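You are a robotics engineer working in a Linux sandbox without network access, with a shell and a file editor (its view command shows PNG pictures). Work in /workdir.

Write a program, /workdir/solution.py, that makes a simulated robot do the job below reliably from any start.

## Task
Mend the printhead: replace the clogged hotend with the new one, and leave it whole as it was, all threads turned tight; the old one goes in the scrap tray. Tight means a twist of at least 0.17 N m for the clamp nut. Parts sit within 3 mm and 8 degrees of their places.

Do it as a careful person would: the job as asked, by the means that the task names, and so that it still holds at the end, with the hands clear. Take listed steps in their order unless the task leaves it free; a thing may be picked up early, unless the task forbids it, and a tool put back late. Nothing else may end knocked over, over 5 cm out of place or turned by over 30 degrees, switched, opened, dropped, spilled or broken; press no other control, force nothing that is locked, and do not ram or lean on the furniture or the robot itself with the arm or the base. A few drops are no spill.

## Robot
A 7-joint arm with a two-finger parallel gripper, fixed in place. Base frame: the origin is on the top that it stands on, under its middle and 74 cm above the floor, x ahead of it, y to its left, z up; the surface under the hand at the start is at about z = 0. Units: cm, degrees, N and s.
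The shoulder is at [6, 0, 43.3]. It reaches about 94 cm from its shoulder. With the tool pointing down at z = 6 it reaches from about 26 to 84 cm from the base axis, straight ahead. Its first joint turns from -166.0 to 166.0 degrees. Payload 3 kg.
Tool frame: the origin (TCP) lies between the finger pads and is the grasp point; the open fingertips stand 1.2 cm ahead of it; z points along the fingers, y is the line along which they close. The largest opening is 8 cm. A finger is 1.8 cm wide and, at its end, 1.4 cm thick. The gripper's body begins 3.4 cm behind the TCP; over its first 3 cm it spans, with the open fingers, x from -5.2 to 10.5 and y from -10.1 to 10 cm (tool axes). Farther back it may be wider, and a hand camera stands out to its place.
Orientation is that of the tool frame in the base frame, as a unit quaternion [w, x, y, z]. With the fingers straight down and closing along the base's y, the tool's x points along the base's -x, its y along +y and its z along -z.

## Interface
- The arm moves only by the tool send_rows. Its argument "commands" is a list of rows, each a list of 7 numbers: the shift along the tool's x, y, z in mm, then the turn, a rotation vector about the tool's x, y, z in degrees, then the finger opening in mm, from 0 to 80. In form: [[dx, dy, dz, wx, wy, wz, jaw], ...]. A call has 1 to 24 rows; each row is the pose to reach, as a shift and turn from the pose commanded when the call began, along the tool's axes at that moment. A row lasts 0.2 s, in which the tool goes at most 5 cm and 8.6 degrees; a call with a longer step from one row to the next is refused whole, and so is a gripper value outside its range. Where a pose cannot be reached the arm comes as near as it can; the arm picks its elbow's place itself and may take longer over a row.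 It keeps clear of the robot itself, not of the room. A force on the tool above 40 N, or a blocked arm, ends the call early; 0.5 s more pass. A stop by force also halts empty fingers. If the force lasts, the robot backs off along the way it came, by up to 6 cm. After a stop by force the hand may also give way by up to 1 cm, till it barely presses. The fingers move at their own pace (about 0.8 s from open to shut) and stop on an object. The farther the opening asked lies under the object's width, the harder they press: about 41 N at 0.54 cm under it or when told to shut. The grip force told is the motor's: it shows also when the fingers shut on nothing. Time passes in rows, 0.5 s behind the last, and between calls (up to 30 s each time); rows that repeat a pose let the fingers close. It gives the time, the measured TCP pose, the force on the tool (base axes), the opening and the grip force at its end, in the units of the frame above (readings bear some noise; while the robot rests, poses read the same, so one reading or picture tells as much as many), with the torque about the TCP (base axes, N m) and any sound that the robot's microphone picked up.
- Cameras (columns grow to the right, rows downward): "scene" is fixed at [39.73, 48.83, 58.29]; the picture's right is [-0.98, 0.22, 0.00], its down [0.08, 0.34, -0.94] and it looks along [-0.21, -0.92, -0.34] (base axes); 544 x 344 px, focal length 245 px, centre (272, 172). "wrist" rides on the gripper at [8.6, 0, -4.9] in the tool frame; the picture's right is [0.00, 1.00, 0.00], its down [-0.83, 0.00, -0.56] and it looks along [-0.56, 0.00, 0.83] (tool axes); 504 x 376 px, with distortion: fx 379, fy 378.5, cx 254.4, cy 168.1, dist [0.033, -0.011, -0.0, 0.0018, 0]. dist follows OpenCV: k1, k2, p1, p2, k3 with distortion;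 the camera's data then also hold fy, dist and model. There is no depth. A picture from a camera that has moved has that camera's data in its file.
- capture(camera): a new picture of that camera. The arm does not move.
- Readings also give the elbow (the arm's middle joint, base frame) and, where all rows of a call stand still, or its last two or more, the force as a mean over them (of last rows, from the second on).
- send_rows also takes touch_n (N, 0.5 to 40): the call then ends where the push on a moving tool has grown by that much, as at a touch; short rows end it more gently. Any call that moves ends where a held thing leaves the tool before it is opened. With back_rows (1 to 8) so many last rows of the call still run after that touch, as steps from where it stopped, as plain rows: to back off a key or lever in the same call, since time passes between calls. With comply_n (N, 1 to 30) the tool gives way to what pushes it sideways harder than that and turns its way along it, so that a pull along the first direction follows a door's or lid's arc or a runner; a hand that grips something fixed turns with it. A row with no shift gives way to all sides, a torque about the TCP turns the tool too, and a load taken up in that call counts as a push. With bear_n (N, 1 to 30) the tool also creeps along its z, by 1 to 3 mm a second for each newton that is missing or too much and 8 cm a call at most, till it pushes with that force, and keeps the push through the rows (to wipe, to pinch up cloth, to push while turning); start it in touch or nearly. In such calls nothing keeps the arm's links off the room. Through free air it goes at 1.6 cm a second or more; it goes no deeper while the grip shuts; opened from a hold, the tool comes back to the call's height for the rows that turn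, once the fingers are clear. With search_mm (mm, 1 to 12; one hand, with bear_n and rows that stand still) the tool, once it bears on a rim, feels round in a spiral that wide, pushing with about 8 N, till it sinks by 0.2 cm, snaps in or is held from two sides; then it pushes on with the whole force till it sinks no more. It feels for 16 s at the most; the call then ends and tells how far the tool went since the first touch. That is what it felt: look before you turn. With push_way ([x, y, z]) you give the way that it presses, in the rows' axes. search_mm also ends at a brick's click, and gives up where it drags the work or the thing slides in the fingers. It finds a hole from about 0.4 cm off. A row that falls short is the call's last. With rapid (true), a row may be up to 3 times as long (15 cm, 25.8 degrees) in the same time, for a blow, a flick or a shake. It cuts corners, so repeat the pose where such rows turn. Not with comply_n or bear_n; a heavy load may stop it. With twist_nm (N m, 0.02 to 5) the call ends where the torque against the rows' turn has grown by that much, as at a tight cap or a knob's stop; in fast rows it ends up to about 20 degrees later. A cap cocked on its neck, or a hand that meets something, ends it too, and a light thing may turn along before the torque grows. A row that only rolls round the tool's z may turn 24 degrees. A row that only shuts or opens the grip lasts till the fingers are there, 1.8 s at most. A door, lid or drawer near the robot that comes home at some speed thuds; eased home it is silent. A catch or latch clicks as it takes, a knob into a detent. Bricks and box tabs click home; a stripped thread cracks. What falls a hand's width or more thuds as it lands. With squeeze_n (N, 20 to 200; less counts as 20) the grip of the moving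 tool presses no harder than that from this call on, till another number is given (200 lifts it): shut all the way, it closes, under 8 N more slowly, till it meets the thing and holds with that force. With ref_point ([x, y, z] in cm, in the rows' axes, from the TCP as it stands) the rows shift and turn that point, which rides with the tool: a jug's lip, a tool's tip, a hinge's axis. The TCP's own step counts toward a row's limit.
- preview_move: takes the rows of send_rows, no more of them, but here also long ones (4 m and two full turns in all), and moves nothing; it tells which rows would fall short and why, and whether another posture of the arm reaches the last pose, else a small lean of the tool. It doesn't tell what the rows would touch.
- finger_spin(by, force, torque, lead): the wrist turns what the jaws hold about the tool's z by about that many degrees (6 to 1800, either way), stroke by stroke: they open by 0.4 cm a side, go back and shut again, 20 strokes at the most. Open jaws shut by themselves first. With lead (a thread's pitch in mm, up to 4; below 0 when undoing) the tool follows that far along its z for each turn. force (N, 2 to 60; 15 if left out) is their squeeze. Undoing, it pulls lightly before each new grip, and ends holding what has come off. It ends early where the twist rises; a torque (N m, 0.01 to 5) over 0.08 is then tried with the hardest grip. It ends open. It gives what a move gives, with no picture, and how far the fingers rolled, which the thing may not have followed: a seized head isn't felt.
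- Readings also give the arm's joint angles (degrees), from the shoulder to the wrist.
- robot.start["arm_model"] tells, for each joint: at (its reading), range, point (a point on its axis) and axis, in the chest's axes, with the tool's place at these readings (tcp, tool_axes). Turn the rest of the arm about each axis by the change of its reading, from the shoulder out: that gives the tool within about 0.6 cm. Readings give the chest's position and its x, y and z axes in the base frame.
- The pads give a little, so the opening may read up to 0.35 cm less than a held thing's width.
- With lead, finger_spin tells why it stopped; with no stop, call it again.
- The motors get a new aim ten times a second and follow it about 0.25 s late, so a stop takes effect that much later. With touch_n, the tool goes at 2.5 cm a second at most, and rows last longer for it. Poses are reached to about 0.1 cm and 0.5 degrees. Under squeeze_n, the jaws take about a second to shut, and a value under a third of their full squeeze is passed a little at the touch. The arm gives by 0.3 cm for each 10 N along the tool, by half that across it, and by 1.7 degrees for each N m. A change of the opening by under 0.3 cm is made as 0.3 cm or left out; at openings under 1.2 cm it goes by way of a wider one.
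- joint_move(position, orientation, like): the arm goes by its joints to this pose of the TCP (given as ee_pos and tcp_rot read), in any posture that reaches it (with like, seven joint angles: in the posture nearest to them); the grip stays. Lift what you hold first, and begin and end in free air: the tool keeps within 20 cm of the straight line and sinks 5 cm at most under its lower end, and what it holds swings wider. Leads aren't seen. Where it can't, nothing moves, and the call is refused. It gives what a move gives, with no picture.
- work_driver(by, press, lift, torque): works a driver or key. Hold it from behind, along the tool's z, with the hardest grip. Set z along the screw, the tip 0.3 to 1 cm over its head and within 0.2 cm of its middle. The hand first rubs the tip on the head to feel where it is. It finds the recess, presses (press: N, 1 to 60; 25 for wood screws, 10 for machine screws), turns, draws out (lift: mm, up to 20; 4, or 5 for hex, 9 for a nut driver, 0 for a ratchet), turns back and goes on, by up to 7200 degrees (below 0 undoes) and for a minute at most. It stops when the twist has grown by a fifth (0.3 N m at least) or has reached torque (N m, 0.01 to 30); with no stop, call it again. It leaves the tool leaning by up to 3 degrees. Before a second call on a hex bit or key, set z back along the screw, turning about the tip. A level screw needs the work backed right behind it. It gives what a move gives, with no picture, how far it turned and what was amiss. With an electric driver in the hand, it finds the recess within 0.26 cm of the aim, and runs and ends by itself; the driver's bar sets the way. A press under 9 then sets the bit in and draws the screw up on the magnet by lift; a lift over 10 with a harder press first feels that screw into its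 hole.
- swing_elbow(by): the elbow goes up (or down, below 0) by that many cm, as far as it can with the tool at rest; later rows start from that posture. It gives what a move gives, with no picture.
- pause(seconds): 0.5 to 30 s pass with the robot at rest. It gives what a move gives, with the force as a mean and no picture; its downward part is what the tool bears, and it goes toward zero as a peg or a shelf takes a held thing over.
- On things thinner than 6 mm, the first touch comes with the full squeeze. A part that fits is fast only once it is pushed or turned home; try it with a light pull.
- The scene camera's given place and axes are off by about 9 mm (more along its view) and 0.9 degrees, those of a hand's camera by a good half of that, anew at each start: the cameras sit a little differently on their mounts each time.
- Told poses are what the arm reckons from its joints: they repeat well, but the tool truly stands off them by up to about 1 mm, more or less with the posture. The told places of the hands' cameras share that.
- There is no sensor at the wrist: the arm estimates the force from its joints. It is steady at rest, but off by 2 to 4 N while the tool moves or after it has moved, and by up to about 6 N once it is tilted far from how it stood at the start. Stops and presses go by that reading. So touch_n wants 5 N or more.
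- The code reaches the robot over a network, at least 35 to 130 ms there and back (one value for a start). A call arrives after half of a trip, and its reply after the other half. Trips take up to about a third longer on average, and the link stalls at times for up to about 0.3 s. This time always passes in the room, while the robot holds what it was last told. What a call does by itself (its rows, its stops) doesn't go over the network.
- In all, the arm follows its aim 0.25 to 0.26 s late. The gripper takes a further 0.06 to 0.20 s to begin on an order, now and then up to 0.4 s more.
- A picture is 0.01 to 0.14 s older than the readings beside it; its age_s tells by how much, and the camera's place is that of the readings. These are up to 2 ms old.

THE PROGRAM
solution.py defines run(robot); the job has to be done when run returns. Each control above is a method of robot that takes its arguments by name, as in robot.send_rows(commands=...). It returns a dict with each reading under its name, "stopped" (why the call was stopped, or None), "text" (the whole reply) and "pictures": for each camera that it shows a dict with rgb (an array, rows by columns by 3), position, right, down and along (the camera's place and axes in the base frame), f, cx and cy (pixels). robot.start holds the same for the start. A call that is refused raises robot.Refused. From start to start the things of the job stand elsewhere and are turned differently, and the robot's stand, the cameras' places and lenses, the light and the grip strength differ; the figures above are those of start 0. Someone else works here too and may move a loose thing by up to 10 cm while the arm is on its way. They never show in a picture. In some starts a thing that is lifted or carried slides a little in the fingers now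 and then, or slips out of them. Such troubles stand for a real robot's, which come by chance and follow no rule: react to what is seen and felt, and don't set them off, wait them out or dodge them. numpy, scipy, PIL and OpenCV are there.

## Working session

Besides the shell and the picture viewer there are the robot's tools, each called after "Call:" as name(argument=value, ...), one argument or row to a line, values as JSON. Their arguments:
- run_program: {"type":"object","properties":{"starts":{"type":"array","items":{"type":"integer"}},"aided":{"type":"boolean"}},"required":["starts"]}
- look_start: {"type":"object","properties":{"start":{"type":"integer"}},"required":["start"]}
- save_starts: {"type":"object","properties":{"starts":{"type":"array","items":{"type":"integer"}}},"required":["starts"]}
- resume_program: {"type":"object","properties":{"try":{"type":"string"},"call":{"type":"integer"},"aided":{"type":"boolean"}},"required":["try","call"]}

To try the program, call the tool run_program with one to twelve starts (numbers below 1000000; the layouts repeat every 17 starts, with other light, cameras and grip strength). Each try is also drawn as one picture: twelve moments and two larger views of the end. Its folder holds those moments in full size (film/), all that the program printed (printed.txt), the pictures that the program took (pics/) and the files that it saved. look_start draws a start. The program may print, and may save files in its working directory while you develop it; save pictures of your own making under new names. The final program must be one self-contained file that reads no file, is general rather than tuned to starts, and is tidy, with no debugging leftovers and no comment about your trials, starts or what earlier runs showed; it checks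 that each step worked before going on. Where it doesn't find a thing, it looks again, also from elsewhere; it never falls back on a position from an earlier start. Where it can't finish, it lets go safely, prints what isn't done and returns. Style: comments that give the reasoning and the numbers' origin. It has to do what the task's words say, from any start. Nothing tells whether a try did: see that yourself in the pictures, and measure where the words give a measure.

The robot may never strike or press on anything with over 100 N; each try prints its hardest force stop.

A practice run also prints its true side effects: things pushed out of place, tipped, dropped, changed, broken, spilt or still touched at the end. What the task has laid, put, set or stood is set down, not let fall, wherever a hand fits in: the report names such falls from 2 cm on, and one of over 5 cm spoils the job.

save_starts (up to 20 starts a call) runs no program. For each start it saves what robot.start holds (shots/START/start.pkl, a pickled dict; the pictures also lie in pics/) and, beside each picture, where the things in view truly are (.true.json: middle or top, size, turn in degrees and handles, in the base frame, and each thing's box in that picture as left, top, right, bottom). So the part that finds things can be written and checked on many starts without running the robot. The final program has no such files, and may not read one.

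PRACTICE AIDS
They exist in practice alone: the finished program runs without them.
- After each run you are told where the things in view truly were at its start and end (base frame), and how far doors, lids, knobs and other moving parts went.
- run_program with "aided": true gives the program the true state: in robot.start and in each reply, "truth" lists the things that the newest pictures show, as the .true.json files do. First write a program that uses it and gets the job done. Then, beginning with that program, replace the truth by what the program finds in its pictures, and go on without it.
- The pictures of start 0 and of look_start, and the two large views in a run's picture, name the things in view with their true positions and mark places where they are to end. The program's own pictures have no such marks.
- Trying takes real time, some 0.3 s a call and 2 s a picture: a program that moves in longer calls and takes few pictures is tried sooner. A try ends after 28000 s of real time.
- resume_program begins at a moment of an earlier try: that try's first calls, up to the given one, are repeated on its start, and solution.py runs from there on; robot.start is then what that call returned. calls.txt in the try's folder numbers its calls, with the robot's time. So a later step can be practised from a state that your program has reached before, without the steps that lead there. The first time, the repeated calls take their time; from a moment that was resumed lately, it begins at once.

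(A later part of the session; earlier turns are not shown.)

```bash
cd /workdir/dev; cat p5_bench.py p6_job.py
```

```text
# ------------------------------------------------------------------- bench


def slab(x0, x1, y0, y1, z):
    x, y = np.meshgrid(*(np.linspace(a, b, int(abs(b - a) / 0.7) + 2) for a, b in ((x0, x1), (y0, y1))))
    return np.c_[x.ravel(), y.ravel(), np.full(x.size, z)]


# In the tool's frame: the undersides of the gripper's body and of the camera's bracket, the backs of both, and the
# wrist behind them. The sizes given for the gripper were refined by touching the bench with a leaning hand.
BODY = np.vstack([slab(-3.3, 3.3, -10.1, 10.1, -3.4), slab(-5.2, 9.4, -5, 5, -4.4), slab(10.4, 10.9, -5, 5, -6.1),
                  slab(-4.5, 4.5, -10.1, 10.1, -6.4)[::3], *(np.c_[ring(7), np.full(28, z)] for z in range(-12, -29, -4))])


def fingertips(opening):
    """Points on the fingers' ends and up their corners."""
    gap = opening / 2
    return np.vstack([slab(-0.9, 0.9, s * gap, s * (gap + thick), z)
                      for s in BOTH for z, thick in ((1.2, 1.4), (0.2, 1.7), (-1, 2.2), (-2.2, 2.4))])


class Bench:
    """What stands where: the places of the job's things, and a map of how high all else may reach."""

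    CELL, HALF = 0.125, 55  # The map's cell and half its width, in cm.
    UNSEEN = 30.0  # The height taken where no picture shows otherwise; the leaflet has 26.5 cm.

    def __init__(self, head):
        self.places = {HEAD: head, **{name: head @ SEATS[name] for name in (COVER, NUT, BAR, OLD)}}
        self.corner = head[:2, 3] - self.HALF
        self.others = np.full((2 * self.HALF,) * 2, self.UNSEEN, np.float32)

    def screens(self, *without):
        return [(SHAPES[name], place) for name, place in self.places.items() if name not in without]

    def carve(self, view):
        """Lowers the map: a line of sight that ends on bare bench or on a known thing runs through free air."""
        known = np.any(list(view.expected(self.screens()).values()), axis=0)
        free = cv2.medianBlur(np.uint8(view.colours["bench"] | (blurred(known, 8) > 0)), 7)
        free = cv2.morphologyEx(free, cv2.MORPH_OPEN, np.ones((15, 15), np.uint8)) > 0  # Drops blue in drawings.
        rows, columns = np.indices(self.others.shape)
        cells = np.dstack([columns + 0.5, rows + 0.5]) + self.corner
        for z in np.arange(0, self.UNSEEN, 1.5):
            pixels, inside = view.project(np.dstack([cells, np.full(rows.shape, z)]))
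            self.others[inside & view.read(free, pixels) & (self.others > z)] = z

    def heights(self, *without):
        """A finer map, of how high the known things reach, all but these."""
        solids = [carry(place, solid.corners) for shape, place in self.screens(*without) for solid in shape.solids]
        heights = np.zeros((round(2 * self.HALF / self.CELL),) * 2, np.float32)
        for corners in sorted(solids, key=lambda corners: corners[:, 2].max()):
            outline = cv2.convexHull(((corners[:, :2] - self.corner) / self.CELL).astype(np.int32))
            cv2.fillConvexPoly(heights, outline, corners[:, 2].max())
        return heights

    def disc(self, radius):
        return cv2.getStructuringElement(cv2.MORPH_ELLIPSE, (2 * round(radius / self.CELL) + 1,) * 2)

    def relief(self, *without, margin=0.5):
        """The height of all but these things, known or not, spread sideways by the margin."""
        unknown = cv2.resize(self.others, None, fx=1 / self.CELL, fy=1 / self.CELL, interpolation=cv2.INTER_NEAREST)
        return cv2.dilate(np.maximum(self.heights(*without), unknown), self.disc(margin))

    def ground(self, name):
        """The height that a thing would come to rest on, as a function of points. A near miss of an edge counts."""
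        return partial(self.under, cv2.erode(self.heights(name), self.disc(0.4)))

    def under(self, heights, points):
        cells = np.clip((points[..., :2] - self.corner) / self.CELL, 0, len(heights) - 1).astype(int)
        return heights[cells[..., 1], cells[..., 0]]

    def room(self, relief, points):
        """How far the lowest of these points is above the relief."""
        return np.min(points[:, 2] - self.under(relief, points))


# --------------------------------------------------------------------- job


# A way to hold a thing: a frame at the spot between the pads (they close along its y), how far behind that spot the
# tool's origin stands, what the fingers then measure, and the opening to come with.
Grip = namedtuple("Grip", "pinch back width jaw")


def spun(yaws, tilts=((0, 0, 0),)):
    return [upright(yaw=yaw) @ pose(turn=tilt) for tilt in tilts for yaw in yaws]


class Part:
    """How a thing is recognised and handled.

    `grips` has the usual grip first. `yaws` are the turns that look different when it is upright, `tilts` lay it
    on its other faces, and `twins` are the turns that keep its outline. From `sure` on, a fit's merit counts. `toil`
    is the work left if it rests on its end (x up or down), on its side (y) or on its top. At `entry` over its seat
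    it can first touch the head; below `home` it is past all that it could perch on.
    """

    def __init__(self, grips, yaws, sure, tilts=(), twins=(), toil=(np.inf,) * 3, entry=0.0, home=0.3):
        self.grips, self.sure, self.toil, self.entry, self.home = grips, sure, toil, entry, home
        self.hold, self.jaw = grips[0].pinch @ upright(z=-grips[0].back), grips[0].jaw
        self.twins = [np.eye(4), *twins]
        self.upright = spun(yaws)
        self.flat = self.upright + spun(range(0, 180, 12), tilts)
        leans, ups = [], []  # Every way to lean on something, some 25 degrees apart.
        for by, about in product(range(0, 181, 22), range(0, 360, 10)):
            lean = carry(upright(yaw=about), (by, 0, 0))
            if all(pose(turn=lean)[2, :3] @ up < 0.93 for up in ups):
                leans.append(lean)
                ups += [(pose(turn=lean) @ twin)[2, :3] for twin in self.twins]
        self.askew = spun(range(0, 360, 20), leans)


def turns_about(height, turns):
    return [pose((0, 0, height), turn) @ upright(z=-height) for turn in turns]


def hotend(jaw, sure):
    return Part([Grip(upright(0, y, 1.1, -90) @ DOWN, 0.8, 2.08, jaw) for y in (0.4, 1.3, -1.96)], range(0, 360, 10), sure,
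                twins=turns_about(1.1, [(0, 90, 0), (0, 180, 0), (0, -90, 0)]), entry=2.0)


# The fingertips reach 1.2 cm past the tool's origin; each usual grip leaves them 3 mm or more over what lies beneath.
# Hotends are held by the fins, with the nozzle toward the camera; the bar a little off its middle, clear of the stud.
# The further grips are for things that have fallen. To be turned over, the cover is held by a corner, where its
# walls are whole and the hand can swing round it, and the bar by its ends.
HALF_TURNS = 180 * np.eye(3)
PARTS = {
    COVER: Part([Grip(upright(0, 0, 3.9) @ DOWN, 0, 5.55, 7.4),
                 *(Grip(upright(s * 3.4, 0, z), 0.3, 5.55, 7.4) for s in BOTH for z in (1.2, 3.7)),
                 *(Grip(pose((s * 3.7, t * 1.8, 2.445), (90, 0, 0)), 0.3, 4.85, 7.0) for s in BOTH for t in BOTH)],
                range(0, 180, 10), 0.55, [(90, 0, 0), (180, 0, 0), (-90, 0, 0), (0, 90, 0), (0, -90, 0)],
                turns_about(2.445, HALF_TURNS), (10, 25, 25), entry=0.9),
    NUT: Part([Grip(upright(0, 0, 0.89) @ DOWN, 0.66, 2.42, 4.0), Grip(upright(0, 0, 1.2) @ DOWN, 0.9, 2.42, 3.4),
               Grip(upright(0, 0, 0.15) @ DOWN, 0.98, 1.2, 2.2)],
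              [0], 0.5, [(0, 90, 0), (0, -90, 0), (180, 0, 0)],
              turns_about(0.89, HALF_TURNS[:1]), (10, np.inf, 25), entry=1.1, home=0.9),
    BAR: Part([Grip(upright(-0.5, 0, 0.7) @ DOWN, 0.8, 1.25, 3.0), Grip(upright(0, 0, 0.5, 90), 0.3, 6.7, 8.0),
               Grip(pose((0, 0, 0.5), (90, 0, 0)), 0.8, 1.0, 3.0), *(Grip(upright(s * 2.6, 0, 0.7), 0.8, 1.5, 3.0) for s in BOTH)],
              range(0, 180, 10), 0.45, [(90, 0, 0)], turns_about(0.5, HALF_TURNS),
              (np.inf, 25, 0), entry=2.1),
    OLD: hotend(3.6, 0.33),
    NEW: hotend(3.8, 0.36),
    TRAY: Part([Grip(DOWN, 0, 0, 0)], range(0, 180, 10), 0.5, twins=[upright(yaw=180)]),
}
ASKEW = np.array([1, 1, 1, 15, 15, 15.0])  # The doubt about a thing that may lie anyhow.


def lying(place):
    """The doubt about a thing that can only slide and turn on what it rests on, in its own axes."""
    up = np.abs(place[2, :3]).round()
    return np.r_[1 - up, 10 * up]


def foot(name, place):
    return carry(place, SHAPES[name].corners)[:, 2].min()


def standing(place):
    """Whether a thing is known to stand upright on the bench."""
    return np.allclose(place[2], (0, 0, 1, 0))


def middle_of(name, place):
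    return carry(place, SHAPES[name].middle)


def lookout(point, heading, height):
    """The tool pose at this height that shows the point just above the picture's middle, clear of the fingers."""
    back = 0.5 * (height + 4.9 - point[2]) - 8.6  # The camera rides 8.6 cm out and 4.9 cm up, and looks inward.
    spot = (carry(upright(*point[:2], 0, heading), (back, 0, 0)) - SHOULDER) * (1, 1, 0)
    spot = SHOULDER + unit(spot) * np.clip(norm(spot), 34, 72)  # Any nearer, and the elbow can't fold enough.
    roll = wrist_roll(upright(*spot, heading) @ DOWN)
    return upright(*spot[:2], height, heading + roll - np.clip(roll, -150, 150)) @ DOWN


class Eyes:
    """Finds the things with the wrist camera, and moves the hand clear of them."""

    HIGH = 38  # From here on up the whole hand passes over the leaflet.

    def __init__(self, robot):
        self.robot, self.arm = robot, Arm(robot)
        self.mount = Mount(inv(self.arm.pose) @ camera_pose(robot.start["pictures"]["wrist"]), np.ones(6))
        self.bench, self.variety = None, cycle((0, 25, -25))
        self.held, self.in_hand = None, None

    @property
    def places(self):
        return self.bench.places

    def picture(self):
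        picture = self.robot.capture(camera="wrist")["pictures"]["wrist"]
        if self.held:
            self.places[self.held] = self.arm.pose @ self.in_hand
        return View(picture, self.arm.pose, self.mount, self.arm.opening)

    def look_at(self, point, heading, height):
        """A picture of a point from this height, or from as high and as near as the room and the arm allow."""
        goal = lookout(point, heading, height)
        goal = raised(goal, max(1.5 - self.bench.room(self.bench.relief(self.held, margin=1.5), carry(goal, self.bulk())), 0))
        if self.arm.twisted and not self.held:
            self.untwist(goal)
        with suppress(OutOfReach):
            self.travel(goal)
        return self.picture()

    def untwist(self, goal):
        """Regains the plain posture on the way to a pose. 60 cm out the upper arm leans forward, which keeps it so."""
        out = carry(upright(*SHOULDER[:2], 0, azimuth(goal[:3, 3])), (60, 0, 0))
        high = upright(*out[:2], self.HIGH + 5, split(goal)[0]) @ DOWN  # The joints' way may sag by 5 cm.
        with suppress(OutOfReach):
            self.travel(high)
        with suppress(OutOfReach):
            self.arm.go([raised(self.arm.pose, high[2, 3] - self.arm.pose[2, 3])])
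            self.arm.swing(high)

    def find_head(self):
        """The scene camera gives a hint; the wrist camera looks there, and then along the whole bench."""
        scene = self.robot.start["pictures"]["scene"]
        view = View(scene, camera_pose(scene), Mount(np.eye(4)))
        guesses = search([view], SHUT_HEAD, np.zeros(3), 88, spun(range(0, 360, 15)))
        _, hint = best_fit([view], SHUT_HEAD, guesses, [2, 2, 0, 0, 0, 10], reaches=(3, 2, 1.5))
        spots = [] if hint is None else [hint[:3, 3]]
        spots += [carry(upright(yaw=turn), (58, 0, 0)) for turn in range(-100, 101, 25)]
        self.arm.jaw = 8.0
        self.arm.shift(UP * (self.HIGH - self.arm.pose[2, 3]))
        for spot in spots:
            self.arm.swing(lookout(spot, azimuth(spot) + 180, self.HIGH))
            view = self.picture()
            guesses = search([view], SHUT_HEAD, spot, 40, spun(range(0, 360, 10)))
            merit, head = best_fit([view], SHUT_HEAD, guesses, [2, 2, 1.5, 1, 1, 10])
            if merit > 0.5:  # The leaflet's drawings of the head reach 0.35.
                return upright(*head[:2, 3], 0, yaw_of(head))
        raise Trouble("the printhead is nowhere to be seen")

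    def survey(self):
        """Finds the head, the camera's true place on the hand, the loose things and the free bench."""
        head, views = self.find_head(), []
        # Turning the hand swings the mount's error round with it, which sets it apart from the head's place.
        for spot, turn, height in (((8, -6), -90, self.HIGH), ((0, 1), -90, 20), ((0, 1), 0, 14), ((0, 1), 90, 20),
                                   ((0, -8), 90, self.HIGH), ((-10, -6), 0, self.HIGH)):
            self.arm.go(self.arm.way_to(lookout(carry(head, (*spot, 3)), yaw_of(head) + turn, height), 12))
            views.append(self.picture())
        self.bench = Bench(self.calibrate(views, head))
        for name in (NEW, TRAY):
            if not self.find(name, views, head[:3, 3], 45):
                self.look_around(name, head[:3, 3])
        for view in views:
            self.bench.carve(view)

    def calibrate(self, views, head):
        """Corrects the camera's mount, which is off by up to 1.5 cm, and returns the head's place."""
        rows, seen, good = [], [], []
        for view in views:
            guesses = search([view], SHUT_HEAD, carry(head, SHUT_HEAD.middle), 5, spun([yaw_of(head)])) + [head]
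            merit, place = best_fit([view], SHUT_HEAD, guesses, [2, 2, 2, 2, 2, 3], reaches=(20, 12, 8, 5, 3, 2))
            if merit > 0.5:  # Each view shows the head off its true place by the mount's shift.
                rows.append(np.c_[np.eye(3)[:, :2], -view.camera[:3, :3]])
                seen.append(place[:3, 3])
                good.append(view)
        if len(good) < 4:
            raise Trouble("too few pictures show the printhead clearly")
        x, y, *shift = np.linalg.lstsq(np.vstack(rows), np.concatenate(seen), rcond=None)[0]
        self.mount.frame = self.mount.frame @ pose(shift)
        return fit(good, SHUT_HEAD, upright(x, y, 0, yaw_of(head)), [1, 1, 0, 0, 0, 3],
                   reaches=(14, 10, 7, 5, 3, 2, 1.5, 1.5), calibrate=True)

    def find(self, name, views, middle, radius):
        """Searches the pictures for a thing that stands on the bench. All views that have the place in sight get a say."""
        shape, part, screens = SHAPES[name], PARTS[name], self.bench.screens(name)
        found = []
        for view in views:
            guesses = search([view], shape, middle, radius, part.upright, screens)
            merit, place = best_fit([view], shape, guesses, lying(np.eye(4)), screens)
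            if merit < part.sure:
                continue
            showing = [other for other in views
                       if other is view or other.shows(carry(place, shape.corners), screens).mean() > 0.9]
            merit, place = best_fit(showing, shape, [place], lying(place), screens)
            if merit > 0.9 * part.sure:  # What only one view shows may be a drawing on the leaflet, and counts less.
                found.append((-merit * len(showing) / (len(showing) + 0.5), place))
        if found:
            self.enter(name, ranked(found)[0])
        return bool(found)

    def enter(self, name, place, views=()):
        """Notes a thing's place, as the likeliest of its twins.

        The details in the views count most, some 40 points for the cover's vents. Then a low thing must rest on
        the bench, and should be turned much as it was. Only the cover and the nut have a true top and bottom.
        """
        was, screens = self.places.get(name, place), self.bench.screens(name)

        def likely(twin):
            low = foot(name, twin)
            return (evidence(views, SHAPES[name], twin, screens) - 60 * abs(low) * (low < 0.5)
                    + 4 * np.sum(was[:3, :3] * twin[:3, :3]) + 20 * twin[2, 2] * (name not in (COVER, NUT)))

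        place = max((fit(views, SHAPES[name], place @ twin, ASKEW / 2, screens, (4, 3, 2, 1.5)) if views else place @ twin
                     for twin in PARTS[name].twins), key=likely)
        if name == NUT:  # It is round: its x is taken to lie along the head's, or to point up if it is on its rim.
            toward = place[:3, :3].T @ (UP if abs(place[2, 2]) < 0.9 else self.places[HEAD][:3, 0])
            place = place @ upright(yaw=np.degrees(np.arctan2(toward[1], toward[0])))
        if foot(name, place) < 0.2 and slant(place) < 6:
            place = upright(*place[:2, 3], 0, yaw_of(place))
        self.places[name] = place

    def sweep(self, middle):
        """Pictures from high up, with the spots that they aim at: over the middle, then of the bench ever farther off."""
        spots = [carry(upright(*SHOULDER[:2], 0, turn), (out, 0, 0))
                 for turn in azimuth(self.places[HEAD][:3, 3]) + np.arange(-75, 76, 25) for out in (38, 66) if abs(turn) < 150]
        for turn, spot in [(0, middle), (90, middle), *product([0], ranked((norm(spot - middle), spot) for spot in spots))]:
            yield self.look_at(spot * (1, 1, 0), azimuth(spot) + 180 + turn, self.HIGH - 5), spot * (1, 1, 0)

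    def look_around(self, name, middle):
        for view, spot in self.sweep(middle):
            if self.find(name, [view], spot, 35):
                self.bench.carve(view)
                return
        raise Trouble(f"the {name} is nowhere to be seen")

    def make_out(self, name, views, spot, radius):
        """The (merit, place) of a part that may lie anyhow, on the bench or on other things."""
        shape, part, screens, ground = SHAPES[name], PARTS[name], self.bench.screens(name), self.bench.ground(name)
        for view in views:
            view.discount(screens)
        guesses = [self.places[name], self.places[HEAD] @ SEATS[name]]
        guesses += search(views, shape, spot, radius, part.flat, screens, ground)
        for where in strange_spots(views, shape, spot, radius + 2, ground):
            guesses += search(views, shape, where, shape.size / 3, part.askew, (), ground)
        _, place = best_fit(views, shape, guesses, ASKEW, screens)
        # A quarter or half turn changes the outline little, so the search may have mistaken one for the other.
        turns = turns_about(shape.middle[2], [*(90 * np.eye(3)[:2]), *(-90 * np.eye(3)[:2])]) + [np.eye(4)]
        return best_fit(views, shape, [place @ turn @ twin for turn in turns for twin in part.twins], ASKEW, screens)

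    def inspect(self, name, spot, radius):
        """Looks near a spot for a part at any height and slant. One picture leaves its distance open; three settle it."""
        self.arm.jaw = 8.0  # Wide open, the fingers hide least.
        heading = yaw_of(self.places[HEAD]) + next(self.variety)  # A second look is never the same as the first.
        views = [self.look_at(spot, heading + turn, spot[2] + 11 + 0.7 * radius) for turn in (-80, 0, 80)]
        merit, place = self.make_out(name, views, spot, radius)
        if merit < 0.65 * PARTS[name].sure:  # One view in three may be blocked.
            return False
        self.enter(name, place, views)
        for view in views:
            self.bench.carve(view)
        return True

    def check_on(self, name):
        """Finds exactly how a part lies: where it is thought to be, else in ever wider rounds."""
        if not self.inspect(name, middle_of(name, self.places[name]), 3):
            self.find_fallen(name)

    def find_fallen(self, name):
        """Looks for a part closely below where it was last, then over the whole bench, for it may have rolled."""
        last = np.r_[self.places[name][:2, 3], 2]
        if self.inspect(name, last, 16) and self.inspect(name, middle_of(name, self.places[name]), 2):
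            return
        for view, spot in self.sweep(last):
            merit, place = self.make_out(name, [view], spot, 35)
            if merit > 0.8 * PARTS[name].sure and self.inspect(name, middle_of(name, place), 3):
                return
        raise Trouble(f"the {name} is nowhere to be seen")

    def still_there(self, name, view, within):
        """Whether a thing on the bench lies that near to where it was thought to; its place is brought up to date."""
        was = self.places[name]
        merit, place = best_fit([view], SHAPES[name], [was], lying(was) / 2, self.bench.screens(name))
        if merit < 0.75 * PARTS[name].sure:  # Where a thing is expected, less will do than in a search.
            return False
        self.enter(name, place)
        if name == TRAY:  # Shifted along two of its sides it still fits by halves, but its red is then out of place.
            expected = view.expected([*self.bench.screens(), *view.fingers])["red"]
            if np.where(expected, view.colours["bench"], view.colours["red"]).sum() > 0.1 * expected.sum():
                return False
        return norm((self.places[name] - was)[:3, 3]) < within

    def locate(self, name):
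        """Looks from above at a thing that stands on the bench, until it is seen to stay in one place."""
        for _ in range(6):
            place = self.places[name]
            if not standing(place):
                return
            spot = middle_of(name, place)
            view = self.look_at(spot, split(place @ PARTS[name].hold)[0], spot[2] + 13)
            if self.still_there(name, view, 0.6):
                return
            if self.find(name, [view], spot, 15):
                continue
            if name == TRAY:
                self.look_around(name, spot)
            else:
                self.find_fallen(name)
                return
        raise Trouble(f"the {name} can't be made out for sure")

    def see_head(self, view):
        """Refits the head. The tool's own error changes with the arm's posture, so this is done at each seat."""
        screens = self.bench.screens(HEAD)
        head = fit([view], SHAPES[HEAD], self.places[HEAD], [0.2, 0.2, 0, 0, 0, 0.5], screens, (5, 3, 2, 1.5))
        if agreement(view, SHAPES[HEAD], head, screens)[0] < 0.35:
            raise Trouble("the printhead doesn't look as it should")
        for name, seat in SEATS.items():
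            if name in self.places and np.allclose(self.places[name], self.places[HEAD] @ seat):
                self.places[name] = head @ seat
        self.places[HEAD] = head

    def bulk(self):
        """Points on the hand and its load, in the tool's frame."""
        points = [BODY, fingertips(self.arm.jaw), fingertips(self.arm.opening)]
        if self.held:
            points += [carry(self.in_hand, SHAPES[self.held].corners), carry(self.in_hand, SHAPES[self.held].skin)]
        return np.vstack(points)

    def travel(self, goal):
        """Goes up, across and down to a pose, no higher than hand and load need to clear what is below."""
        arm, points = self.arm, self.bulk()
        turn = abs(wrist_roll(goal) - wrist_roll(arm.pose)) + 2 * norm(split(goal)[1] - split(arm.pose)[1])
        across = norm((goal - arm.pose)[:2, 3]) + turn / 8
        if across < 0.8:
            arm.go([goal], step=1.5)
            return
        relief = self.bench.relief(self.held, margin=1.0)
        way = [arm.pose, *arm.way_to(goal, int(across) + 1)]
        needs = np.array([tool[2, 3] + 0.7 - self.bench.room(relief, carry(tool, points)) for tool in way])
        if self.held:  # A load goes low, so that it can't fall far.
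            ends = np.array([arm.pose[2, 3], goal[2, 3]])
            way = [raised(tool, ends.min() - tool[2, 3]) for tool in way]
            needs[[0, -1]] = np.maximum(needs[[0, -1]], ends)
        # The way is smoothed to slopes of 1 in 1, and stays level for 2 cm on both sides of a high spot.
        apart = np.abs(np.subtract.outer(np.arange(len(way)), np.arange(len(way))))
        heights = np.minimum((needs - np.maximum(apart - 2, 0)).max(1), self.HIGH)
        way = [raised(tool, max(height - tool[2, 3], 0)) for tool, height in zip(way, heights)]
        arm.go(way[:-1:2] + [way[-1], goal], step=2.5)
```

```bash
cd /workdir/dev; cat p7_job.py
```

```text
def squared(name, tool, place, pinch):
    """How a thing sits in the shut fingers: the pads centre it and square it up; its shift along them and pitch stay."""
    off = inv(tool) @ place @ pinch
    if name == NUT:  # It is round, so the line that the pads close along is taken as its y.
        pinch = pose(pinch[:3, 3]) @ DOWN
    return pose(off[:3, 3] * (1, 0, 1), (0, np.degrees(np.arctan2(off[0, 2], off[2, 2])), 0)) @ inv(pinch)


def landing(name, in_hand):
    """The best way to leave a thing on flat bench from this hold, as (cost, its pose over the spot).

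    Upright is best. An overturned cover or nut gets there in two quarter turns, by way of standing on its end.
    The hand's body limits the lean, so the thing may be let go up to 0.8 cm high and 15 degrees short.
    """
    best = np.inf, None
    hand = np.vstack([BODY, fingertips(8)])
    for lean in range(-50, 71, 2):
        tool = DOWN @ pose(turn=(0, lean, 0))
        place = tool @ in_hand
        axis = np.abs(place[2, :3]).argmax()
        short = np.degrees(np.arccos(min(abs(place[2, axis]), 1)))
        if short > 15:
            continue
        gap = max(foot(name, place) + 0.15 - carry(tool, hand)[:, 2].min(), 0)
        cost = (0 if place[2, 2] > 0.9 else PARTS[name].toil[axis]) + short / 5 + 3 * gap + abs(lean) / 40
        if gap < 0.8 and cost < best[0]:
            best = cost, pose(np.r_[-middle_of(name, place)[:2], gap - foot(name, place)]) @ place
    return best


class Hands(Eyes):
    """Picks the parts up and puts them down."""

    CARRY = 2.5  # How high a load goes over the bench: low for a fall, yet a slipping cover drops clear of the fingers.

    def __init__(self, robot):
        super().__init__(robot)
        self.grip, self.first_hold = None, None  # The grip in use, and `in_hand` as seen right after it shut.

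    def hand_room(self, relief, tool):
        return self.bench.room(relief, carry(tool, BODY))

    def grasps(self, name):
        """Ways to take a thing from where it lies, as (tool pose, grip), the best first.

        The usual grip from straight above is best. Next come the other grips and a leaning hand; and if there is no
        room for those, a hand that is rolled or turned off the grip's line, so that the shutting pads shove the thing.
        """
        grips, leans = PARTS[name].grips, range(-48, 55, 6)
        if standing(self.places[name]):
            yield from self.fitting(name, grips[:1], [0], [(0, 0)])
        yield from self.fitting(name, grips, leans, [(0, 0)])
        yield from self.fitting(name, grips, leans[::2], [(roll, 0) for roll in (-24, -12, 12, 24)])
        if name != NUT:
            yield from self.fitting(name, grips, leans[::2], list(product((-12, 0, 12), (-20, 20))))

    def fitting(self, name, grips, leans, skews):
        """Those of the grasps that the hand has room for, if need be opened less or set higher, the best first.

        The pads close along a level line, or along the thing's own if that slopes, give or take a (roll, turn) skew.
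        """
        part, place = PARTS[name], self.places[name]
        near, wide, found = self.bench.relief(name, margin=0.25), self.bench.relief(name), []
        for grip, turn in product(grips, range(-180, 180, 15 if name == NUT else 180)):
            pinch = grip.pinch @ upright(yaw=turn)
            line = place @ pinch
            slope = np.degrees(np.arcsin(np.clip(line[2, 1], -1, 1)))
            level = upright(*line[:3, 3], np.degrees(np.arctan2(line[0, 1], -line[1, 1]))) @ DOWN
            for roll, (more, twist), lean in product({0, -round(slope)}, skews, leans):
                roll += more
                if abs(roll) > 40 or abs(roll + slope) > 50:
                    continue
                leant = level @ upright(yaw=twist) @ pose(turn=(roll, 0, 0)) @ pose(turn=(0, lean, 0))
                for jaw, shift in product((grip.jaw, grip.width + 0.7 + abs(twist) / 40), (0, -0.4, 0.4)):
                    start = leant @ upright(shift, 0, -grip.back)
                    rise = max(0.1 - self.bench.room(near, carry(start, fingertips(jaw))), 0.15 - self.hand_room(wide, start), 0)
                    tool = raised(start, rise)
                    aside, _, ahead = carry(inv(tool), line[:3, 3])
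                    if abs(aside) < 0.6 and ahead < 1.0 and jaw <= 8:  # The pads still cover the spot.
                        break
                else:
                    continue
                if not reachable(tool) or carry(inv(tool) @ place, SHAPES[name].corners)[:, 2].min() < -3.1:
                    continue
                in_hand = squared(name, tool, place, pinch)
                cost = (norm(turn_of(in_hand @ part.hold)) / 180 + abs(lean) / 25 + abs(roll) / 12 + abs(roll + slope) / 7
                        + 2 * (grip is not part.grips[0]) + 2 * (jaw < grip.jaw) + 4 * (rise + abs(shift))
                        + landing(name, in_hand)[0])
                if name == NUT:
                    cost += abs(turn) / 180 + 4 * (grip is not part.grips[0])
                if cost < np.inf:
                    found.append((cost, (tool, grip._replace(pinch=pinch, jaw=jaw))))
        return ranked(found)

    def close_on(self, name, grip):
        """Grips a thing; true if it is held."""
        if not self.arm.grip(grip.width):
            return False
        self.held, self.grip = name, grip
        self.in_hand = squared(name, self.arm.pose, self.places[name], grip.pinch)
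        # What lay askew to the bench or to the pads may have been turned any way.
        square = slant(self.places[name]) < 3 and abs(self.arm.pose[:3, 1] @ (self.places[name] @ grip.pinch)[:3, 1]) > 0.99
        self.first_hold = self.in_hand if square else None
        if self.well_held():
            self.see_held(self.picture())
            self.first_hold = self.in_hand
        return True

    def try_grip(self, name, tool, grip):
        """Comes down to this pose by feel and grips; true if the thing is held, else the hand is drawn back."""
        arm = self.arm
        arm.go([raised(tool, 2.5)])
        if arm.feel(tool, step=0.4 if slant(self.places[name]) < 3 else 0.2) < 0.4 and self.close_on(name, grip):
            return True
        arm.release(grip.jaw)
        arm.go([raised(tool, 5)], step=1.0)
        return False

    def see_held(self, view):
        """Measures where along the pads the thing sits. To this camera a slide toward the tips looks the same."""
        name, tool = self.held, self.arm.pose
        shape, screens = SHAPES[name], self.bench.screens(name)
        doubt = np.r_[np.abs(self.in_hand[:3, :3].T).round() @ (0.2, 0.02, 0), 0, 0, 0]
        shifts = np.array([0, -0.25, 0.25, -0.5, 0.5, -0.8, 0.8])
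        places = [fit([view], shape, tool @ upright(x) @ self.in_hand, doubt, screens, (8, 5, 3, 2, 1.5)) for x in shifts]
        merits = [agreement(view, shape, place, screens)[0] for place in places]
        self.places[name] = places[np.argmax(merits - 0.08 * (shifts != 0))]  # A slide has to be plain to count.
        self.in_hand = inv(tool) @ self.places[name]

    def well_held(self):
        """Whether the thing is in the usual hold and hasn't slid. At rest its measured place varies by 0.3 mm."""
        off = self.in_hand @ PARTS[self.held].hold
        return (self.first_hold is not None and norm((self.in_hand - self.first_hold)[:3, 3]) < 0.1
                and norm(off[:3, 3]) < 0.45 and norm(turn_of(off)) < 3)

    def let_go(self):
        """Opens the fingers by just enough, and draws them back along their own line."""
        name, self.held = self.held, None
        self.places[name] = self.arm.pose @ self.in_hand
        self.arm.release(self.grip.jaw)
        self.arm.go([self.arm.pose @ upright(z=-4)], step=1.0)

    def lift_out(self):
        """Lifts the held part straight up, till it is off whatever it may sit on or in."""
        name = self.held
        low = foot(name, self.arm.pose @ self.in_hand)
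        by = max(SEATS[name][2, 3] + PARTS[name].entry + 0.7 - low, 0.8) if low > 2 else self.CARRY
        if not self.arm.shift(UP * by, step=0.25):
            raise Trouble(f"the {name} is stuck")

    def pick_up(self, name, movable=(COVER, NUT, BAR, NEW)):
        """Takes hold of a loose thing. It may be moved while the hand comes, so it is watched to the last.

        If it can't be gripped, one of the movable parts may be in the way; the tall cover from farther off.
        """
        arm, failed, alarms, misses = self.arm, [], 0, 0
        for _ in range(12):
            self.locate(name)
            fresh = (choice for choice in self.grasps(name)
                     if all(np.abs(choice[0] - other).max() > 0.4 for other in failed) and arm.can_reach(choice[0]))
            tool, grip = next(fresh, (None, None))
            near = [other for other in movable if other != name and standing(self.places[other])
                    and norm((self.places[other] - self.places[name])[:2, 3]) < (16 if other == COVER else 9)]
            if near and (tool is None or len(failed) > 1):
                self.stow(near[-1])
                movable, failed = [other for other in movable if other != near[-1]], []
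            elif tool is None:
                misses += 1  # It may merely have been seen wrongly.
                if misses > 2:
                    break
            else:
                grasp, arm.jaw = inv(self.places[name]) @ tool, grip.jaw
                with suppress(OutOfReach):
                    self.travel(raised(tool, 3))
                    if standing(self.places[name]) and alarms < 3 and not self.still_there(name, self.picture(), 0.3):
                        alarms += 1  # If this goes on, the thing is merely hidden from so near.
                        continue
                    if self.try_grip(name, self.places[name] @ grasp, grip):
                        return
                failed.append(tool)
            self.check_on(name)
        raise Trouble(f"the {name} can't be picked up")

    def parking(self, name, rest):
        """The nearest place on bare bench where the held thing can be left so, and taken up again.

        Things keep 9 cm apart, for the fingers. The cover is tall enough to meet the hand's body, and a leaning
        hand is wide, so these want 20 cm. The arm leans the hand best to its left and right, at middling reach;
        so a thing that is yet to be turned over is laid with the line of its next grip toward the shoulder.
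        The way from its seat should leave the head soon: what falls into the head's nooks is hard to get out.
        """
        head, shape, arm = self.places[HEAD], SHAPES[name], self.arm
        ground, relief = self.bench.relief(name, margin=2.5), self.bench.relief(name, margin=1.5)
        line = min(((rest @ grip.pinch)[:3, 1] for grip in PARTS[name].grips), key=lambda line: abs(line[2]) > 0.5)
        overturned, choices = slant(rest) > 20, []
        wide = name == COVER or overturned or slant(rest @ inv(self.in_hand) @ DOWN) > 10
        for x, y in product(range(-28, 29, 2), range(-32, 11, 2)):
            spot = head @ upright(x, y)
            out = (spot[:3, 3] - SHOULDER) * (1, 1, 0)
            cost = norm((x, y)) / 2 + norm((spot - arm.pose)[:2, 3]) / 2 + overturned * max(abs(norm(out) - 52) - 5, 0)
            way = np.linspace((x, y), SEATS[name][:2, 3], 20)
            cost += 3 * norm(way[0] - way[-1]) * np.mean((np.abs(way[:, 0]) < 7.5) & (way[:, 1] > -7))
            for other, place in self.places.items():
                if other != name and place[2, 3] < 6 * (other == COVER) + 1.5:
                    cost += 3 * max((20 if wide or other == COVER else 9) - norm((spot - place)[:2, 3]), 0)
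            for turn in range(0, 360, 30):
                turned = spot @ upright(yaw=turn)
                swing = abs(wrist_roll(turned @ DOWN) - arm.roll) / 15
                across = abs(np.cross(turned[:3, :3] @ line, unit(out))[2])
                choices.append((cost + (swing / 5 + 30 * across if overturned else swing), turned @ rest))
        for place in ranked(choices):
            tools = [place @ inv(self.in_hand)] + [place @ PARTS[name].hold] * (not overturned)
            if (all(reachable(tool, spare=4) for tool in tools)
                    and self.bench.room(ground, carry(place, shape.corners) * (1, 1, 0)) >= 0
                    and all(self.hand_room(relief, tool) > 0.1 for tool in tools)
                    and all(arm.can_reach(tool) for tool in tools)):
                return place
        raise Trouble(f"there is no free spot for the {name}")

    def set_down(self, place, beyond=1.0):
        """Lowers the held thing to this place, or up to `beyond` lower, until it is felt to stand, and lets go.

        It may have slid or swung down in the fingers, so all the way down is made by feel.
        """
        tool = place @ inv(self.in_hand)
        self.travel(raised(tool, self.CARRY))
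        self.arm.feel(raised(tool, -beyond))
        self.let_go()

    def park(self):
        """Leaves the held thing on the bench; true if it stands there upright."""
        name = self.held
        _, rest = landing(name, self.in_hand)
        if rest is None:
            raise Trouble(f"the {name} can't be set down from this hold")
        place = self.parking(name, rest)
        flat, sure = slant(rest) < 3 and foot(name, rest) < 0.05, self.first_hold is not None
        self.set_down(place, beyond=1.0 if flat else 0.1)
        if flat and sure:
            self.places[name] = upright(*place[:2, 3], 0, yaw_of(place))
            self.locate(name)
        else:
            self.check_on(name)
        return standing(self.places[name])

    def stow(self, name):
        """Moves a loose thing to a free spot."""
        try:
            self.check_on(name)
            self.pick_up(name, movable=())
            self.lift_out()
            self.park()
        except Slipped:
            self.recover()

    def recover(self):
        """After a slip: sets down whatever the fingers still pinch, and finds where the part has come to lie."""
        arm, name = self.arm, self.held
        self.places[name], self.held = arm.pose @ self.in_hand, None
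        arm.set_jaw(0.0)
        if arm.opening > 0.3:
            arm.feel(raised(arm.pose, 1.5 - arm.pose[2, 3]))
            arm.release(self.grip.jaw)
        arm.shift(UP * 8, step=1.0)
        self.find_fallen(name)


class Job(Hands):
    """The steps of the repair. Each one is checked, and begun again from what is seen if it didn't work."""

    TRIES = 8

    def seat(self, name):
        return self.places[HEAD] @ SEATS[name]

    def off_seat(self, name):
        """How far a part is from its seat: sideways, upward and in degrees."""
        off = inv(self.seat(name)) @ self.places[name]
        return norm(off[:2, 3]), off[2, 3], slant(off) if name == NUT else norm(turn_of(off))

    def seated(self, name):
        """Looks whether a part sits in its seat: it must show there, and no better anywhere close by."""
        tool = self.seat(name) @ PARTS[name].hold
        view = self.look_at(tool[:3, 3] - UP, split(tool)[0], 14)
        self.see_head(view)
        shape, seat, screens = SHAPES[name], self.seat(name), self.bench.screens(name)
        merit, _ = best_fit([view], shape, [seat], [0.05, 0.05, 0, 0, 0, 0.5], screens, (3, 2, 1.5))
        other, _ = best_fit([view], shape, [raised(seat, z) for z in (0, 0.5, 1)], [0.3, 0.3, 1, 8, 8, 3], screens)
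        if merit < PARTS[name].sure or merit < 0.82 * other:  # More freedom alone gains a fit up to a tenth.
            self.check_on(name)
            aside, above, turned = self.off_seat(name)
            if aside > 0.2 or above > 0.25 or turned > 4:
                return False
        self.places[name] = self.seat(name)
        return True

    def in_tray(self):
        inside = carry(inv(self.places[TRAY]) @ self.places[OLD], SHAPES[OLD].corners)
        return np.abs(inside[:, :2]).max() < 6.1 and inside[:, 2].mean() < 2.2  # Lying flat, its axis is 1.5 cm up.

    def grip_in_head(self, name):
        """Grips a part that is in or just over its seat; true if it is held."""
        part = PARTS[name]
        self.arm.jaw = part.jaw
        tool = upright(*(self.places[name] @ part.hold)[:3, 3], split(self.seat(name) @ part.hold)[0]) @ DOWN
        self.travel(raised(tool, 3))
        if self.try_grip(name, tool, part.grips[0]):
            return True
        self.check_on(name)
        return False

    def unscrew(self):
        """Turns the nut till it has come off; its thread has a pitch of 1 mm and is six turns long."""
        self.held = None
        for _ in range(6):
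            self.arm.spin(by=-1800, force=30, lead=-1.0)
            if "come off" in self.arm.stopped:
                break
        else:
            raise Trouble("the clamp nut doesn't come off")
        tool = self.arm.pose
        self.places[NUT] = upright(*tool[:2, 3], SEATS[NUT][2, 3] + PARTS[NUT].entry, split(tool)[0])
        if not self.close_on(NUT, PARTS[NUT].grips[0]):
            raise Trouble("the clamp nut is not in the fingers")

    def take(self, name):
        """Gets a part into the fingers, out of the head or from wherever else it lies."""
        aside, _, turned = self.off_seat(name)
        if aside > 0.3 or turned > 6 or not self.grip_in_head(name):
            self.pick_up(name)
        if name == NUT and self.off_seat(NUT)[0] < 0.3:
            self.unscrew()
        self.lift_out()

    def scrap(self):
        """Lays the held hotend in the middle of the tray, leaning the hand as far as the reach calls for."""
        for _ in range(3):
            relief, middle = self.bench.relief(OLD), self.places[TRAY][:3, 3]
            found = []
            for turn in range(0, 360, 45):
                for lean in range(0, 33, 4):
                    # The nozzle points the camera's way and rises with it. The tray has 1.9 cm to spare at each end.
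                    place = (upright(*middle, azimuth(middle)) @ upright(-min(lean / 8, 1.5), 0, 0, turn + 90)
                             @ pose(turn=(-lean, 0, 0)) @ upright(z=-1.1))
                    place = raised(place, 0.4 - carry(place, SHAPES[OLD].corners)[:, 2].min())
                    tool = place @ inv(self.in_hand)
                    if reachable(tool) and self.hand_room(relief, tool) > 0.3:
                        found.append((lean + abs(wrist_roll(tool) - self.arm.roll) / 60, place))
            place = next((place for place in ranked(found)
                          if self.arm.can_reach(raised(place, -0.3) @ inv(self.in_hand))), None)
            if place is None:
                raise Trouble("the scrap tray is out of reach")
            self.travel(raised(place, 4) @ inv(self.in_hand))
            if self.still_there(TRAY, self.picture(), 0.8):
                break
            self.locate(TRAY)
            if norm(self.places[TRAY][:3, 3] - middle) < 0.8:
                break
        self.set_down(place)
        self.locate(TRAY)
        self.check_on(OLD)

    def remove(self, name):
        """Takes a part off the head: the clogged hotend to the tray, any other to the bench."""
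        self.seated(name)
        for _ in range(self.TRIES):
            try:
                self.take(name)
                if name == OLD:
                    self.scrap()
                elif self.park():
                    return
            except Slipped:
                self.recover()
            if name == OLD and self.in_tray():
                return
        raise Trouble(f"the {name} doesn't stay where it is put")

    def line_up(self, name, height):
        """Brings the held part over its seat, going by pictures that show both. Returns the tool's pose at the seat."""
        goal = self.seat(name) @ inv(self.in_hand)
        for _ in range(3):
            self.travel(raised(goal, height))
            view = self.picture()
            self.see_head(view)
            self.see_held(view)
            goal = self.seat(name) @ inv(self.in_hand)
            if norm((goal - self.arm.pose)[:2, 3]) < 0.1:
                break
        return goal

    def insert(self, name):
        """Lowers the held part into its seat; true if it went in. The seats leave about 0.6 mm of play."""
        arm, part = self.arm, PARTS[name]
        # The cover has to pass over the clamp, 4.3 cm high, before it comes to its guides.
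        for height in [5] * (name == COVER) + [part.entry + 0.5]:
            if not self.well_held():
                return False
            goal = self.line_up(name, height)
        if not self.well_held():
            return False
        arm.go([raised(goal, part.entry + 0.5)])
        arm.heard = ""
        arm.feel(raised(goal, -0.5), step=0.1)
        for _ in range(2):
            if arm.pose[2, 3] - goal[2, 3] > part.home:
                arm.feel_round()
        if name == COVER and arm.pose[2, 3] - goal[2, 3] > 1.1:  # Its back wall has no notch, and stops 1.3 cm high.
            self.in_hand, self.first_hold = self.in_hand @ upright(yaw=180), self.in_hand
        return arm.pose[2, 3] - goal[2, 3] < part.home

    def tighten(self):
        """Runs the nut down its thread and pulls it tight; true if that was felt and seen.

        The wrist reads a twist only roughly, so it is asked for half as much again as the 0.17 N m needed.
        A last short turn makes sure: at 0.3 N m or so the pads slide on the knurl, which spares the thread.
        """
        arm, turned = self.arm, 0
        hold = self.seat(NUT) @ PARTS[NUT].hold
        self.held, self.places[NUT] = None, self.seat(NUT)
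        for _ in range(5):
            turned += arm.spin(by=1800, force=30, lead=1.0, torque=0.25)
            if arm.stopped:
                break
            arm.shift(hold[:3, 3] + UP * max(0.65 - turned / 3600, 0.05) - arm.pose[:3, 3])  # The strokes drift.
        tight = "twist" in arm.stopped
        arm.release(PARTS[NUT].jaw)
        arm.shift(UP * 3, step=1.0)
        if not (self.seated(NUT) and tight and self.grip_in_head(NUT)):
            return False
        arm.follow([arm.pose @ upright(yaw=15)])
        self.let_go()
        if "crack" in arm.heard:
            raise Trouble("the clamp's thread cracked")
        return True

    def snap(self):
        """Presses the cover till its clips are heard to take; they need up to 25 N. Each step adds some 2.5 N."""
        arm = self.arm
        for _ in range(16):
            if "snap" in arm.heard or arm.push > 32:
                break
            arm.shift(-UP * 0.12)
        for _ in range(16):
            if arm.push < 6:
                break
            arm.shift(UP * 0.12)
        self.let_go()
        return self.seated(COVER) and "snap" in arm.heard

    def install(self, name):
        """Puts a part into the head and makes it fast. If it doesn't go in, it is set down and gripped anew.

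        A fall or a miss may have unseated the part beneath, so that is looked at before each further try.
        """
        beneath = {BAR: NEW, NUT: BAR}.get(name)
        for attempt in range(self.TRIES):
            try:
                if attempt and beneath and standing(self.places[name]) and not self.seated(beneath):
                    self.install(beneath)
                self.take(name)
                if not self.insert(name):
                    self.lift_out()
                    self.park()
                elif name == NUT:
                    if self.tighten():
                        return
                elif name == COVER:
                    if self.snap():
                        return
                else:
                    self.let_go()
                    if self.seated(name):
                        return
            except Slipped:
                self.recover()
        raise Trouble(f"the {name} doesn't go home")

    def stand_clear(self):
        """Sets down what is still held, on the bench or else where it is, and lifts the open hand away."""
        arm = self.arm
        try:
            if self.held:
                self.lift_out()
                self.park()
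        except (Trouble, self.robot.Refused):
            arm.width = None
            arm.feel(raised(arm.pose, 1.5 - arm.pose[2, 3]), step=0.3)
        arm.release(max(arm.jaw, min(arm.opening + 1.5, 8)))
        arm.shift(UP * max(25 - arm.pose[2, 3], 0), step=2.0)


def run(robot):
    job = Job(robot)
    steps = [("find the things", job.survey),
             *((f"take out the {name}", partial(job.remove, name)) for name in (COVER, NUT, BAR, OLD)),
             *((f"put in the {name}", partial(job.install, name)) for name in (NEW, BAR, NUT, COVER))]
    try:
        while steps:
            steps[0][1]()
            steps.pop(0)
        print("The new hotend is in, the clamp is tight, the cover is on and the old hotend lies in the tray.")
    except (Trouble, robot.Refused) as trouble:
        print(f"Stopped, because {trouble}. Not done: {'; '.join(what for what, _ in steps)}.")
    job.stand_clear()
```

```bash
cd /workdir/dev; cat dbg.py slip.py mk.sh; ls /workdir /workdir/dev /workdir/tries 2>/dev/null | head -150
```

```text
# ======================= development aids (not part of the final program)
import pickle, functools, traceback
np.set_printoptions(precision=2, suppress=True, linewidth=200)
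SHOTS = []; TAG = ['']; LAST = {}
HALF_ = {COVER: 2.9, NUT: .7, BAR: .5, NEW: 1.1, OLD: 1.1}
def say(*a): print(*[np.round(x, 2) if isinstance(x, (float, np.floating)) else x for x in a])
def pz(T): return np.r_[T[:3, 3] * 10, turn_of(T)].round(1)
_picture = Eyes.picture
def picture(self):
    cap = self.robot.capture; got = {}
    class R:
        def __getattr__(s, k): return getattr(rob, k)
        def capture(s, **k): got['r'] = cap(**k); return got['r']
    rob = self.robot; self.robot = R()
    try: v = _picture(self)
    finally: self.robot = rob
    p = dict(got['r']['pictures']['wrist']); p.update(name='/'.join(TAG[1:]), truth=got['r'].get('truth'), tool=self.arm.pose, opening=self.arm.opening, mount=self.mount.frame,
        places=dict(self.places) if self.bench else None, held=self.held, in_hand=self.in_hand, call=LAST.get('n'), joints=LAST['joints'])
    p['rgb'] = cv2.imencode('.png', p['rgb'])[1]
    SHOTS.append(p); return v
Eyes.picture = picture
def traced(cls, name, after=None):
    f = getattr(cls, name)
    @functools.wraps(f)
    def g(self, *a, **k):
        TAG.append(name + ''.join(':' + x.split()[-1][:3] + x[0] for x in a if isinstance(x, str)))
        try:
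            r = f(self, *a, **k)
            if after: after(self, r, *a)
            return r
        finally: TAG.pop()
    setattr(cls, name, g)
MER = []
_best = best_fit
def best_fit(*a, **k):
    r = _best(*a, **k); MER.append(round(float(r[0]), 2)); return r
def mer(n): return MER[-n:]
def rel(self, n): return pz(inv(SEATS[n]) @ inv(self.places[HEAD]) @ self.places[n])
def loc(self, n): T = inv(self.places[HEAD]) @ self.places[n]; return np.r_[T[:3, 3], yaw_of(T)].round(1)
def truth(s, n):
    for p in SHOTS[-1:-4:-1]:
        for o in p['truth'] or []:
            if o['name'] == n and 'centre' in o:
                e = norm(middle_of(n, s.places[n]) - o['centre']); t = slant(s.places[n])
                ok = e < 0.3 and (n in (OLD, NEW) or abs(t - o['tilt']) < 8 or (n == BAR and abs(180 - t - o['tilt']) < 8))
                return 'ok' if ok else f"TRUE {carry(inv(s.places[HEAD]), o['centre']).round(1)} tilt {o['tilt']} vs {t:.0f}"
    return ''
def idx(): return f'#{len(SHOTS) - 1} c{LAST.get("n")}'
traced(Eyes, 'survey', lambda s, r: (say('survey', s.places[HEAD][:2, 3], yaw_of(s.places[HEAD]), 'new', loc(s, NEW), 'tray', loc(s, TRAY)), pickle.dump(s.bench.others, open('others.pkl', 'wb'))))
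traced(Eyes, 'still_there', lambda s, r, n, *a: (r and MER[-1] > PARTS[n].sure) or say(' there', idx(), n, r, mer(1), loc(s, n)))
traced(Eyes, 'find', lambda s, r, n, *a: TAG[1] == 'survey' or say(' FIND', idx(), n, r, mer(3), loc(s, n) if r else ''))
traced(Eyes, 'inspect', lambda s, r, n, *a: (r and (('scrap' in TAG and s.in_tray()) or (a[1] > 10 and 'TRUE' not in truth(s, n)))) or say(' INSPECT', idx(), n, r, a[1], MER[-1], (inv(s.places[HEAD]) @ np.r_[middle_of(n, s.places[n]), 1])[:3].round(1), s.places[n][2, :3].round(1), truth(s, n)))
traced(Hands, 'close_on', lambda s, r, n, g: (r and s.well_held()) or say(' GRIP', idx(), n, r, s.arm.opening, 'lean', split(s.arm.pose)[1].round(0), g.pinch[:3, 3], g.jaw))
traced(Hands, 'see_held', lambda s, r, *a: s.well_held() or 'unscrew' in TAG or say(' HELD', idx(), s.held, 'hand', pz(s.in_hand @ PARTS[s.held].hold), 'first', s.first_hold is not None and pz(s.first_hold @ PARTS[s.held].hold)))
traced(Job, 'seated', lambda s, r, n: (r and MER[-2] > PARTS[n].sure + 0.03 and MER[-2] > .87 * MER[-1]) or say(' seated', idx(), n, r, mer(2)))
traced(Arm, 'feel', lambda s, r, *a: (TAG[-2][:6] == 'insert' and r > 1.7 and say(' insert', TAG[-2][7:], f'c{LAST.get("n")}', r - .5)) or (TAG[-2][:4] in ('park', 'scra') and abs(r - 1.03) > .15 and say(' DOWN', TAG[1], idx(), r - 1)))
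traced(Arm, 'spin', lambda s, r: s.stopped and 'come off' not in s.stopped and 'rose to the torque' not in s.stopped and say(' spin', f'c{LAST.get("n")}', r, s.pose[2, 3], s.stopped[:60].replace('the twist at the wrist rose to the torque asked for','ok')))
traced(Job, 'insert', lambda s, r, n: r or s.first_hold is None or not s.well_held() and n != COVER or say(' IN' if r else ' NOT IN', idx(), n, pz(inv(s.seat(n)) @ s.arm.pose @ s.in_hand)))
traced(Arm, 'feel_round', lambda s, r: LAST.update(round=1))
for n in ('remove', 'install', 'unscrew', 'scrap', 'line_up', 'park', 'pick_up', 'locate', 'tighten', 'snap', 'recover'):
    traced(Job, n)
class Counted:
    def __init__(s, r): s._r = r; LAST['n'] = 0
    def __getattr__(s, k):
        f = getattr(s._r, k)
        if not callable(f) or isinstance(f, type): return f
        def g(**kw):
            LAST['n'] += 1; o = f(**kw)
            if k == 'preview_move':
                LAST['pv'] = LAST.get('pv', 0) + 1 if 'fall short' in o['text'] else 0
                if LAST['pv'] in (1, 10, 100): say('  PREVIEW', LAST['pv'], TAG[-1], o['text'][o['text'].find('('):][:70])
                return o
            if 'out of reach' in o['text']: say('  REACH', '/'.join(TAG[1:]), o['ee_pos'], o['joint angles'], [l for l in o['text'].split('\n') if 'out of reach' in l])
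            LAST['reply'] = o; LAST['joints'] = o.get('joint angles') or LAST.get('joints')
            if o.get('heard') and o['heard'] not in ('pop', 'snap'): say('  HEARD', f'c{LAST["n"]}', o['heard'], o.get('contact_force')[2])
            if o.get('stopped') and 'as was asked' not in o['stopped'] and 'it sank' not in o['stopped'] and k == 'send_rows': say('  STOP', '/'.join(TAG[1:]), f'c{LAST["n"]}', o['ee_pos'], o['contact_force'], o['stopped'][:60])
            return o
        return g
_run = run
def run(robot):
    try: _run(Counted(robot))
    except Exception: print(traceback.format_exc()[-900:])
    finally: say('twist', np.abs([p['joints'] for p in SHOTS]).max(0)[[2, 4]]); pickle.dump(SHOTS, open('shots.pkl', 'wb'))

# ======================= practice only: opens the jaws in mid-carry, to try the recovery
import zlib
FORCE = {}
_run2 = run
class Dropper:
    def __init__(s, r):
        s._r = r; s.rng = np.random.default_rng(zlib.crc32(np.round(r.start['pictures']['scene']['position'], 2).tobytes()) + SALT)
        s.plan = [PLANS[k] for k in s.rng.choice(len(PLANS), COUNT, replace=False)]; say('plan', s.plan)
    def __getattr__(s, k):
        f = getattr(s._r, k)
        if k != 'send_rows': return f
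        def g(**kw):
            rows = kw['commands']; job = JOB[0]
            if len(TAG) > 1 and TAG[1] in s.plan and job.held and TAG[-1] == 'go' and len(rows) > 4 and np.hypot(*rows[-1][:2]) > 40:
                s.plan.remove(TAG[1]); n = int(s.rng.integers(1, len(rows) - 1))
                rows = [list(r) for r in rows[:n + 1]]
                for r in rows[n - 1:]: r[6] = min(80, 10 * job.grip.width + 25)
                o = f(commands=rows)
                T = inv(job.places[HEAD]) @ pose(o['ee_pos'])
                say('SLIP', TAG[1], 'at', T[:3, 3].round(1), o.get('heard') or '')
                s._r.pause(seconds=0.6)
                return f(commands=[[0, 0, 0, 0, 0, 0, 0]])
            return f(**kw)
        return g
JOB = []
_init = Job.__init__
def init(self, robot): _init(self, robot); JOB.append(self)
Job.__init__ = init
traced(Arm, 'go')
def run(robot): _run2(Dropper(robot))
SALT, COUNT = 1, 2
PLANS = ['remove:covf', 'remove:nutc', 'remove:barc', 'remove:hotc', 'install:hotn', 'install:barc', 'install:nutc', 'install:covf']
#!/bin/sh
# mk.sh [extra files]: dev build
cd /workdir/dev; cat p[1-9]_*.py "$@" > ../solution.py; python3 -m pyflakes ../solution.py 2>/dev/null; python3 -c "compile(open('../solution.py').read(),'s','exec')"
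/workdir:
dev
pics
runs
shots
solution.py
start0

/workdir/dev:
ba.py
bm.py
cal.pkl
chk.py
dbg.py
dims.pkl
dims.py
e1.py
e10.py
e2.py
e3.py
e4.py
e5.py
e6.py
e7.py
e8.py
e9.py
ev
evl.py
geo.py
keep_solution.py
lib0.py
lib1.py
m0.npy
m1.npy
mk.sh
mkev.py
models_par.py
mont.py
old
old2
old3
p1_core.py
p2_things.py
p3_view.py
p4_arm.py
p5_bench.py
p6_job.py
p7_job.py
probe.py
r2.py
rect.py
show.py
sim.py
slip.py
sub.py
t0.py
t1.py
t10.py
t11.py
t2.py
t3.py
t4.py
t5.py
t6.py
t7.py
t8.py
t9.py
v.py
why.py
x1.py
```

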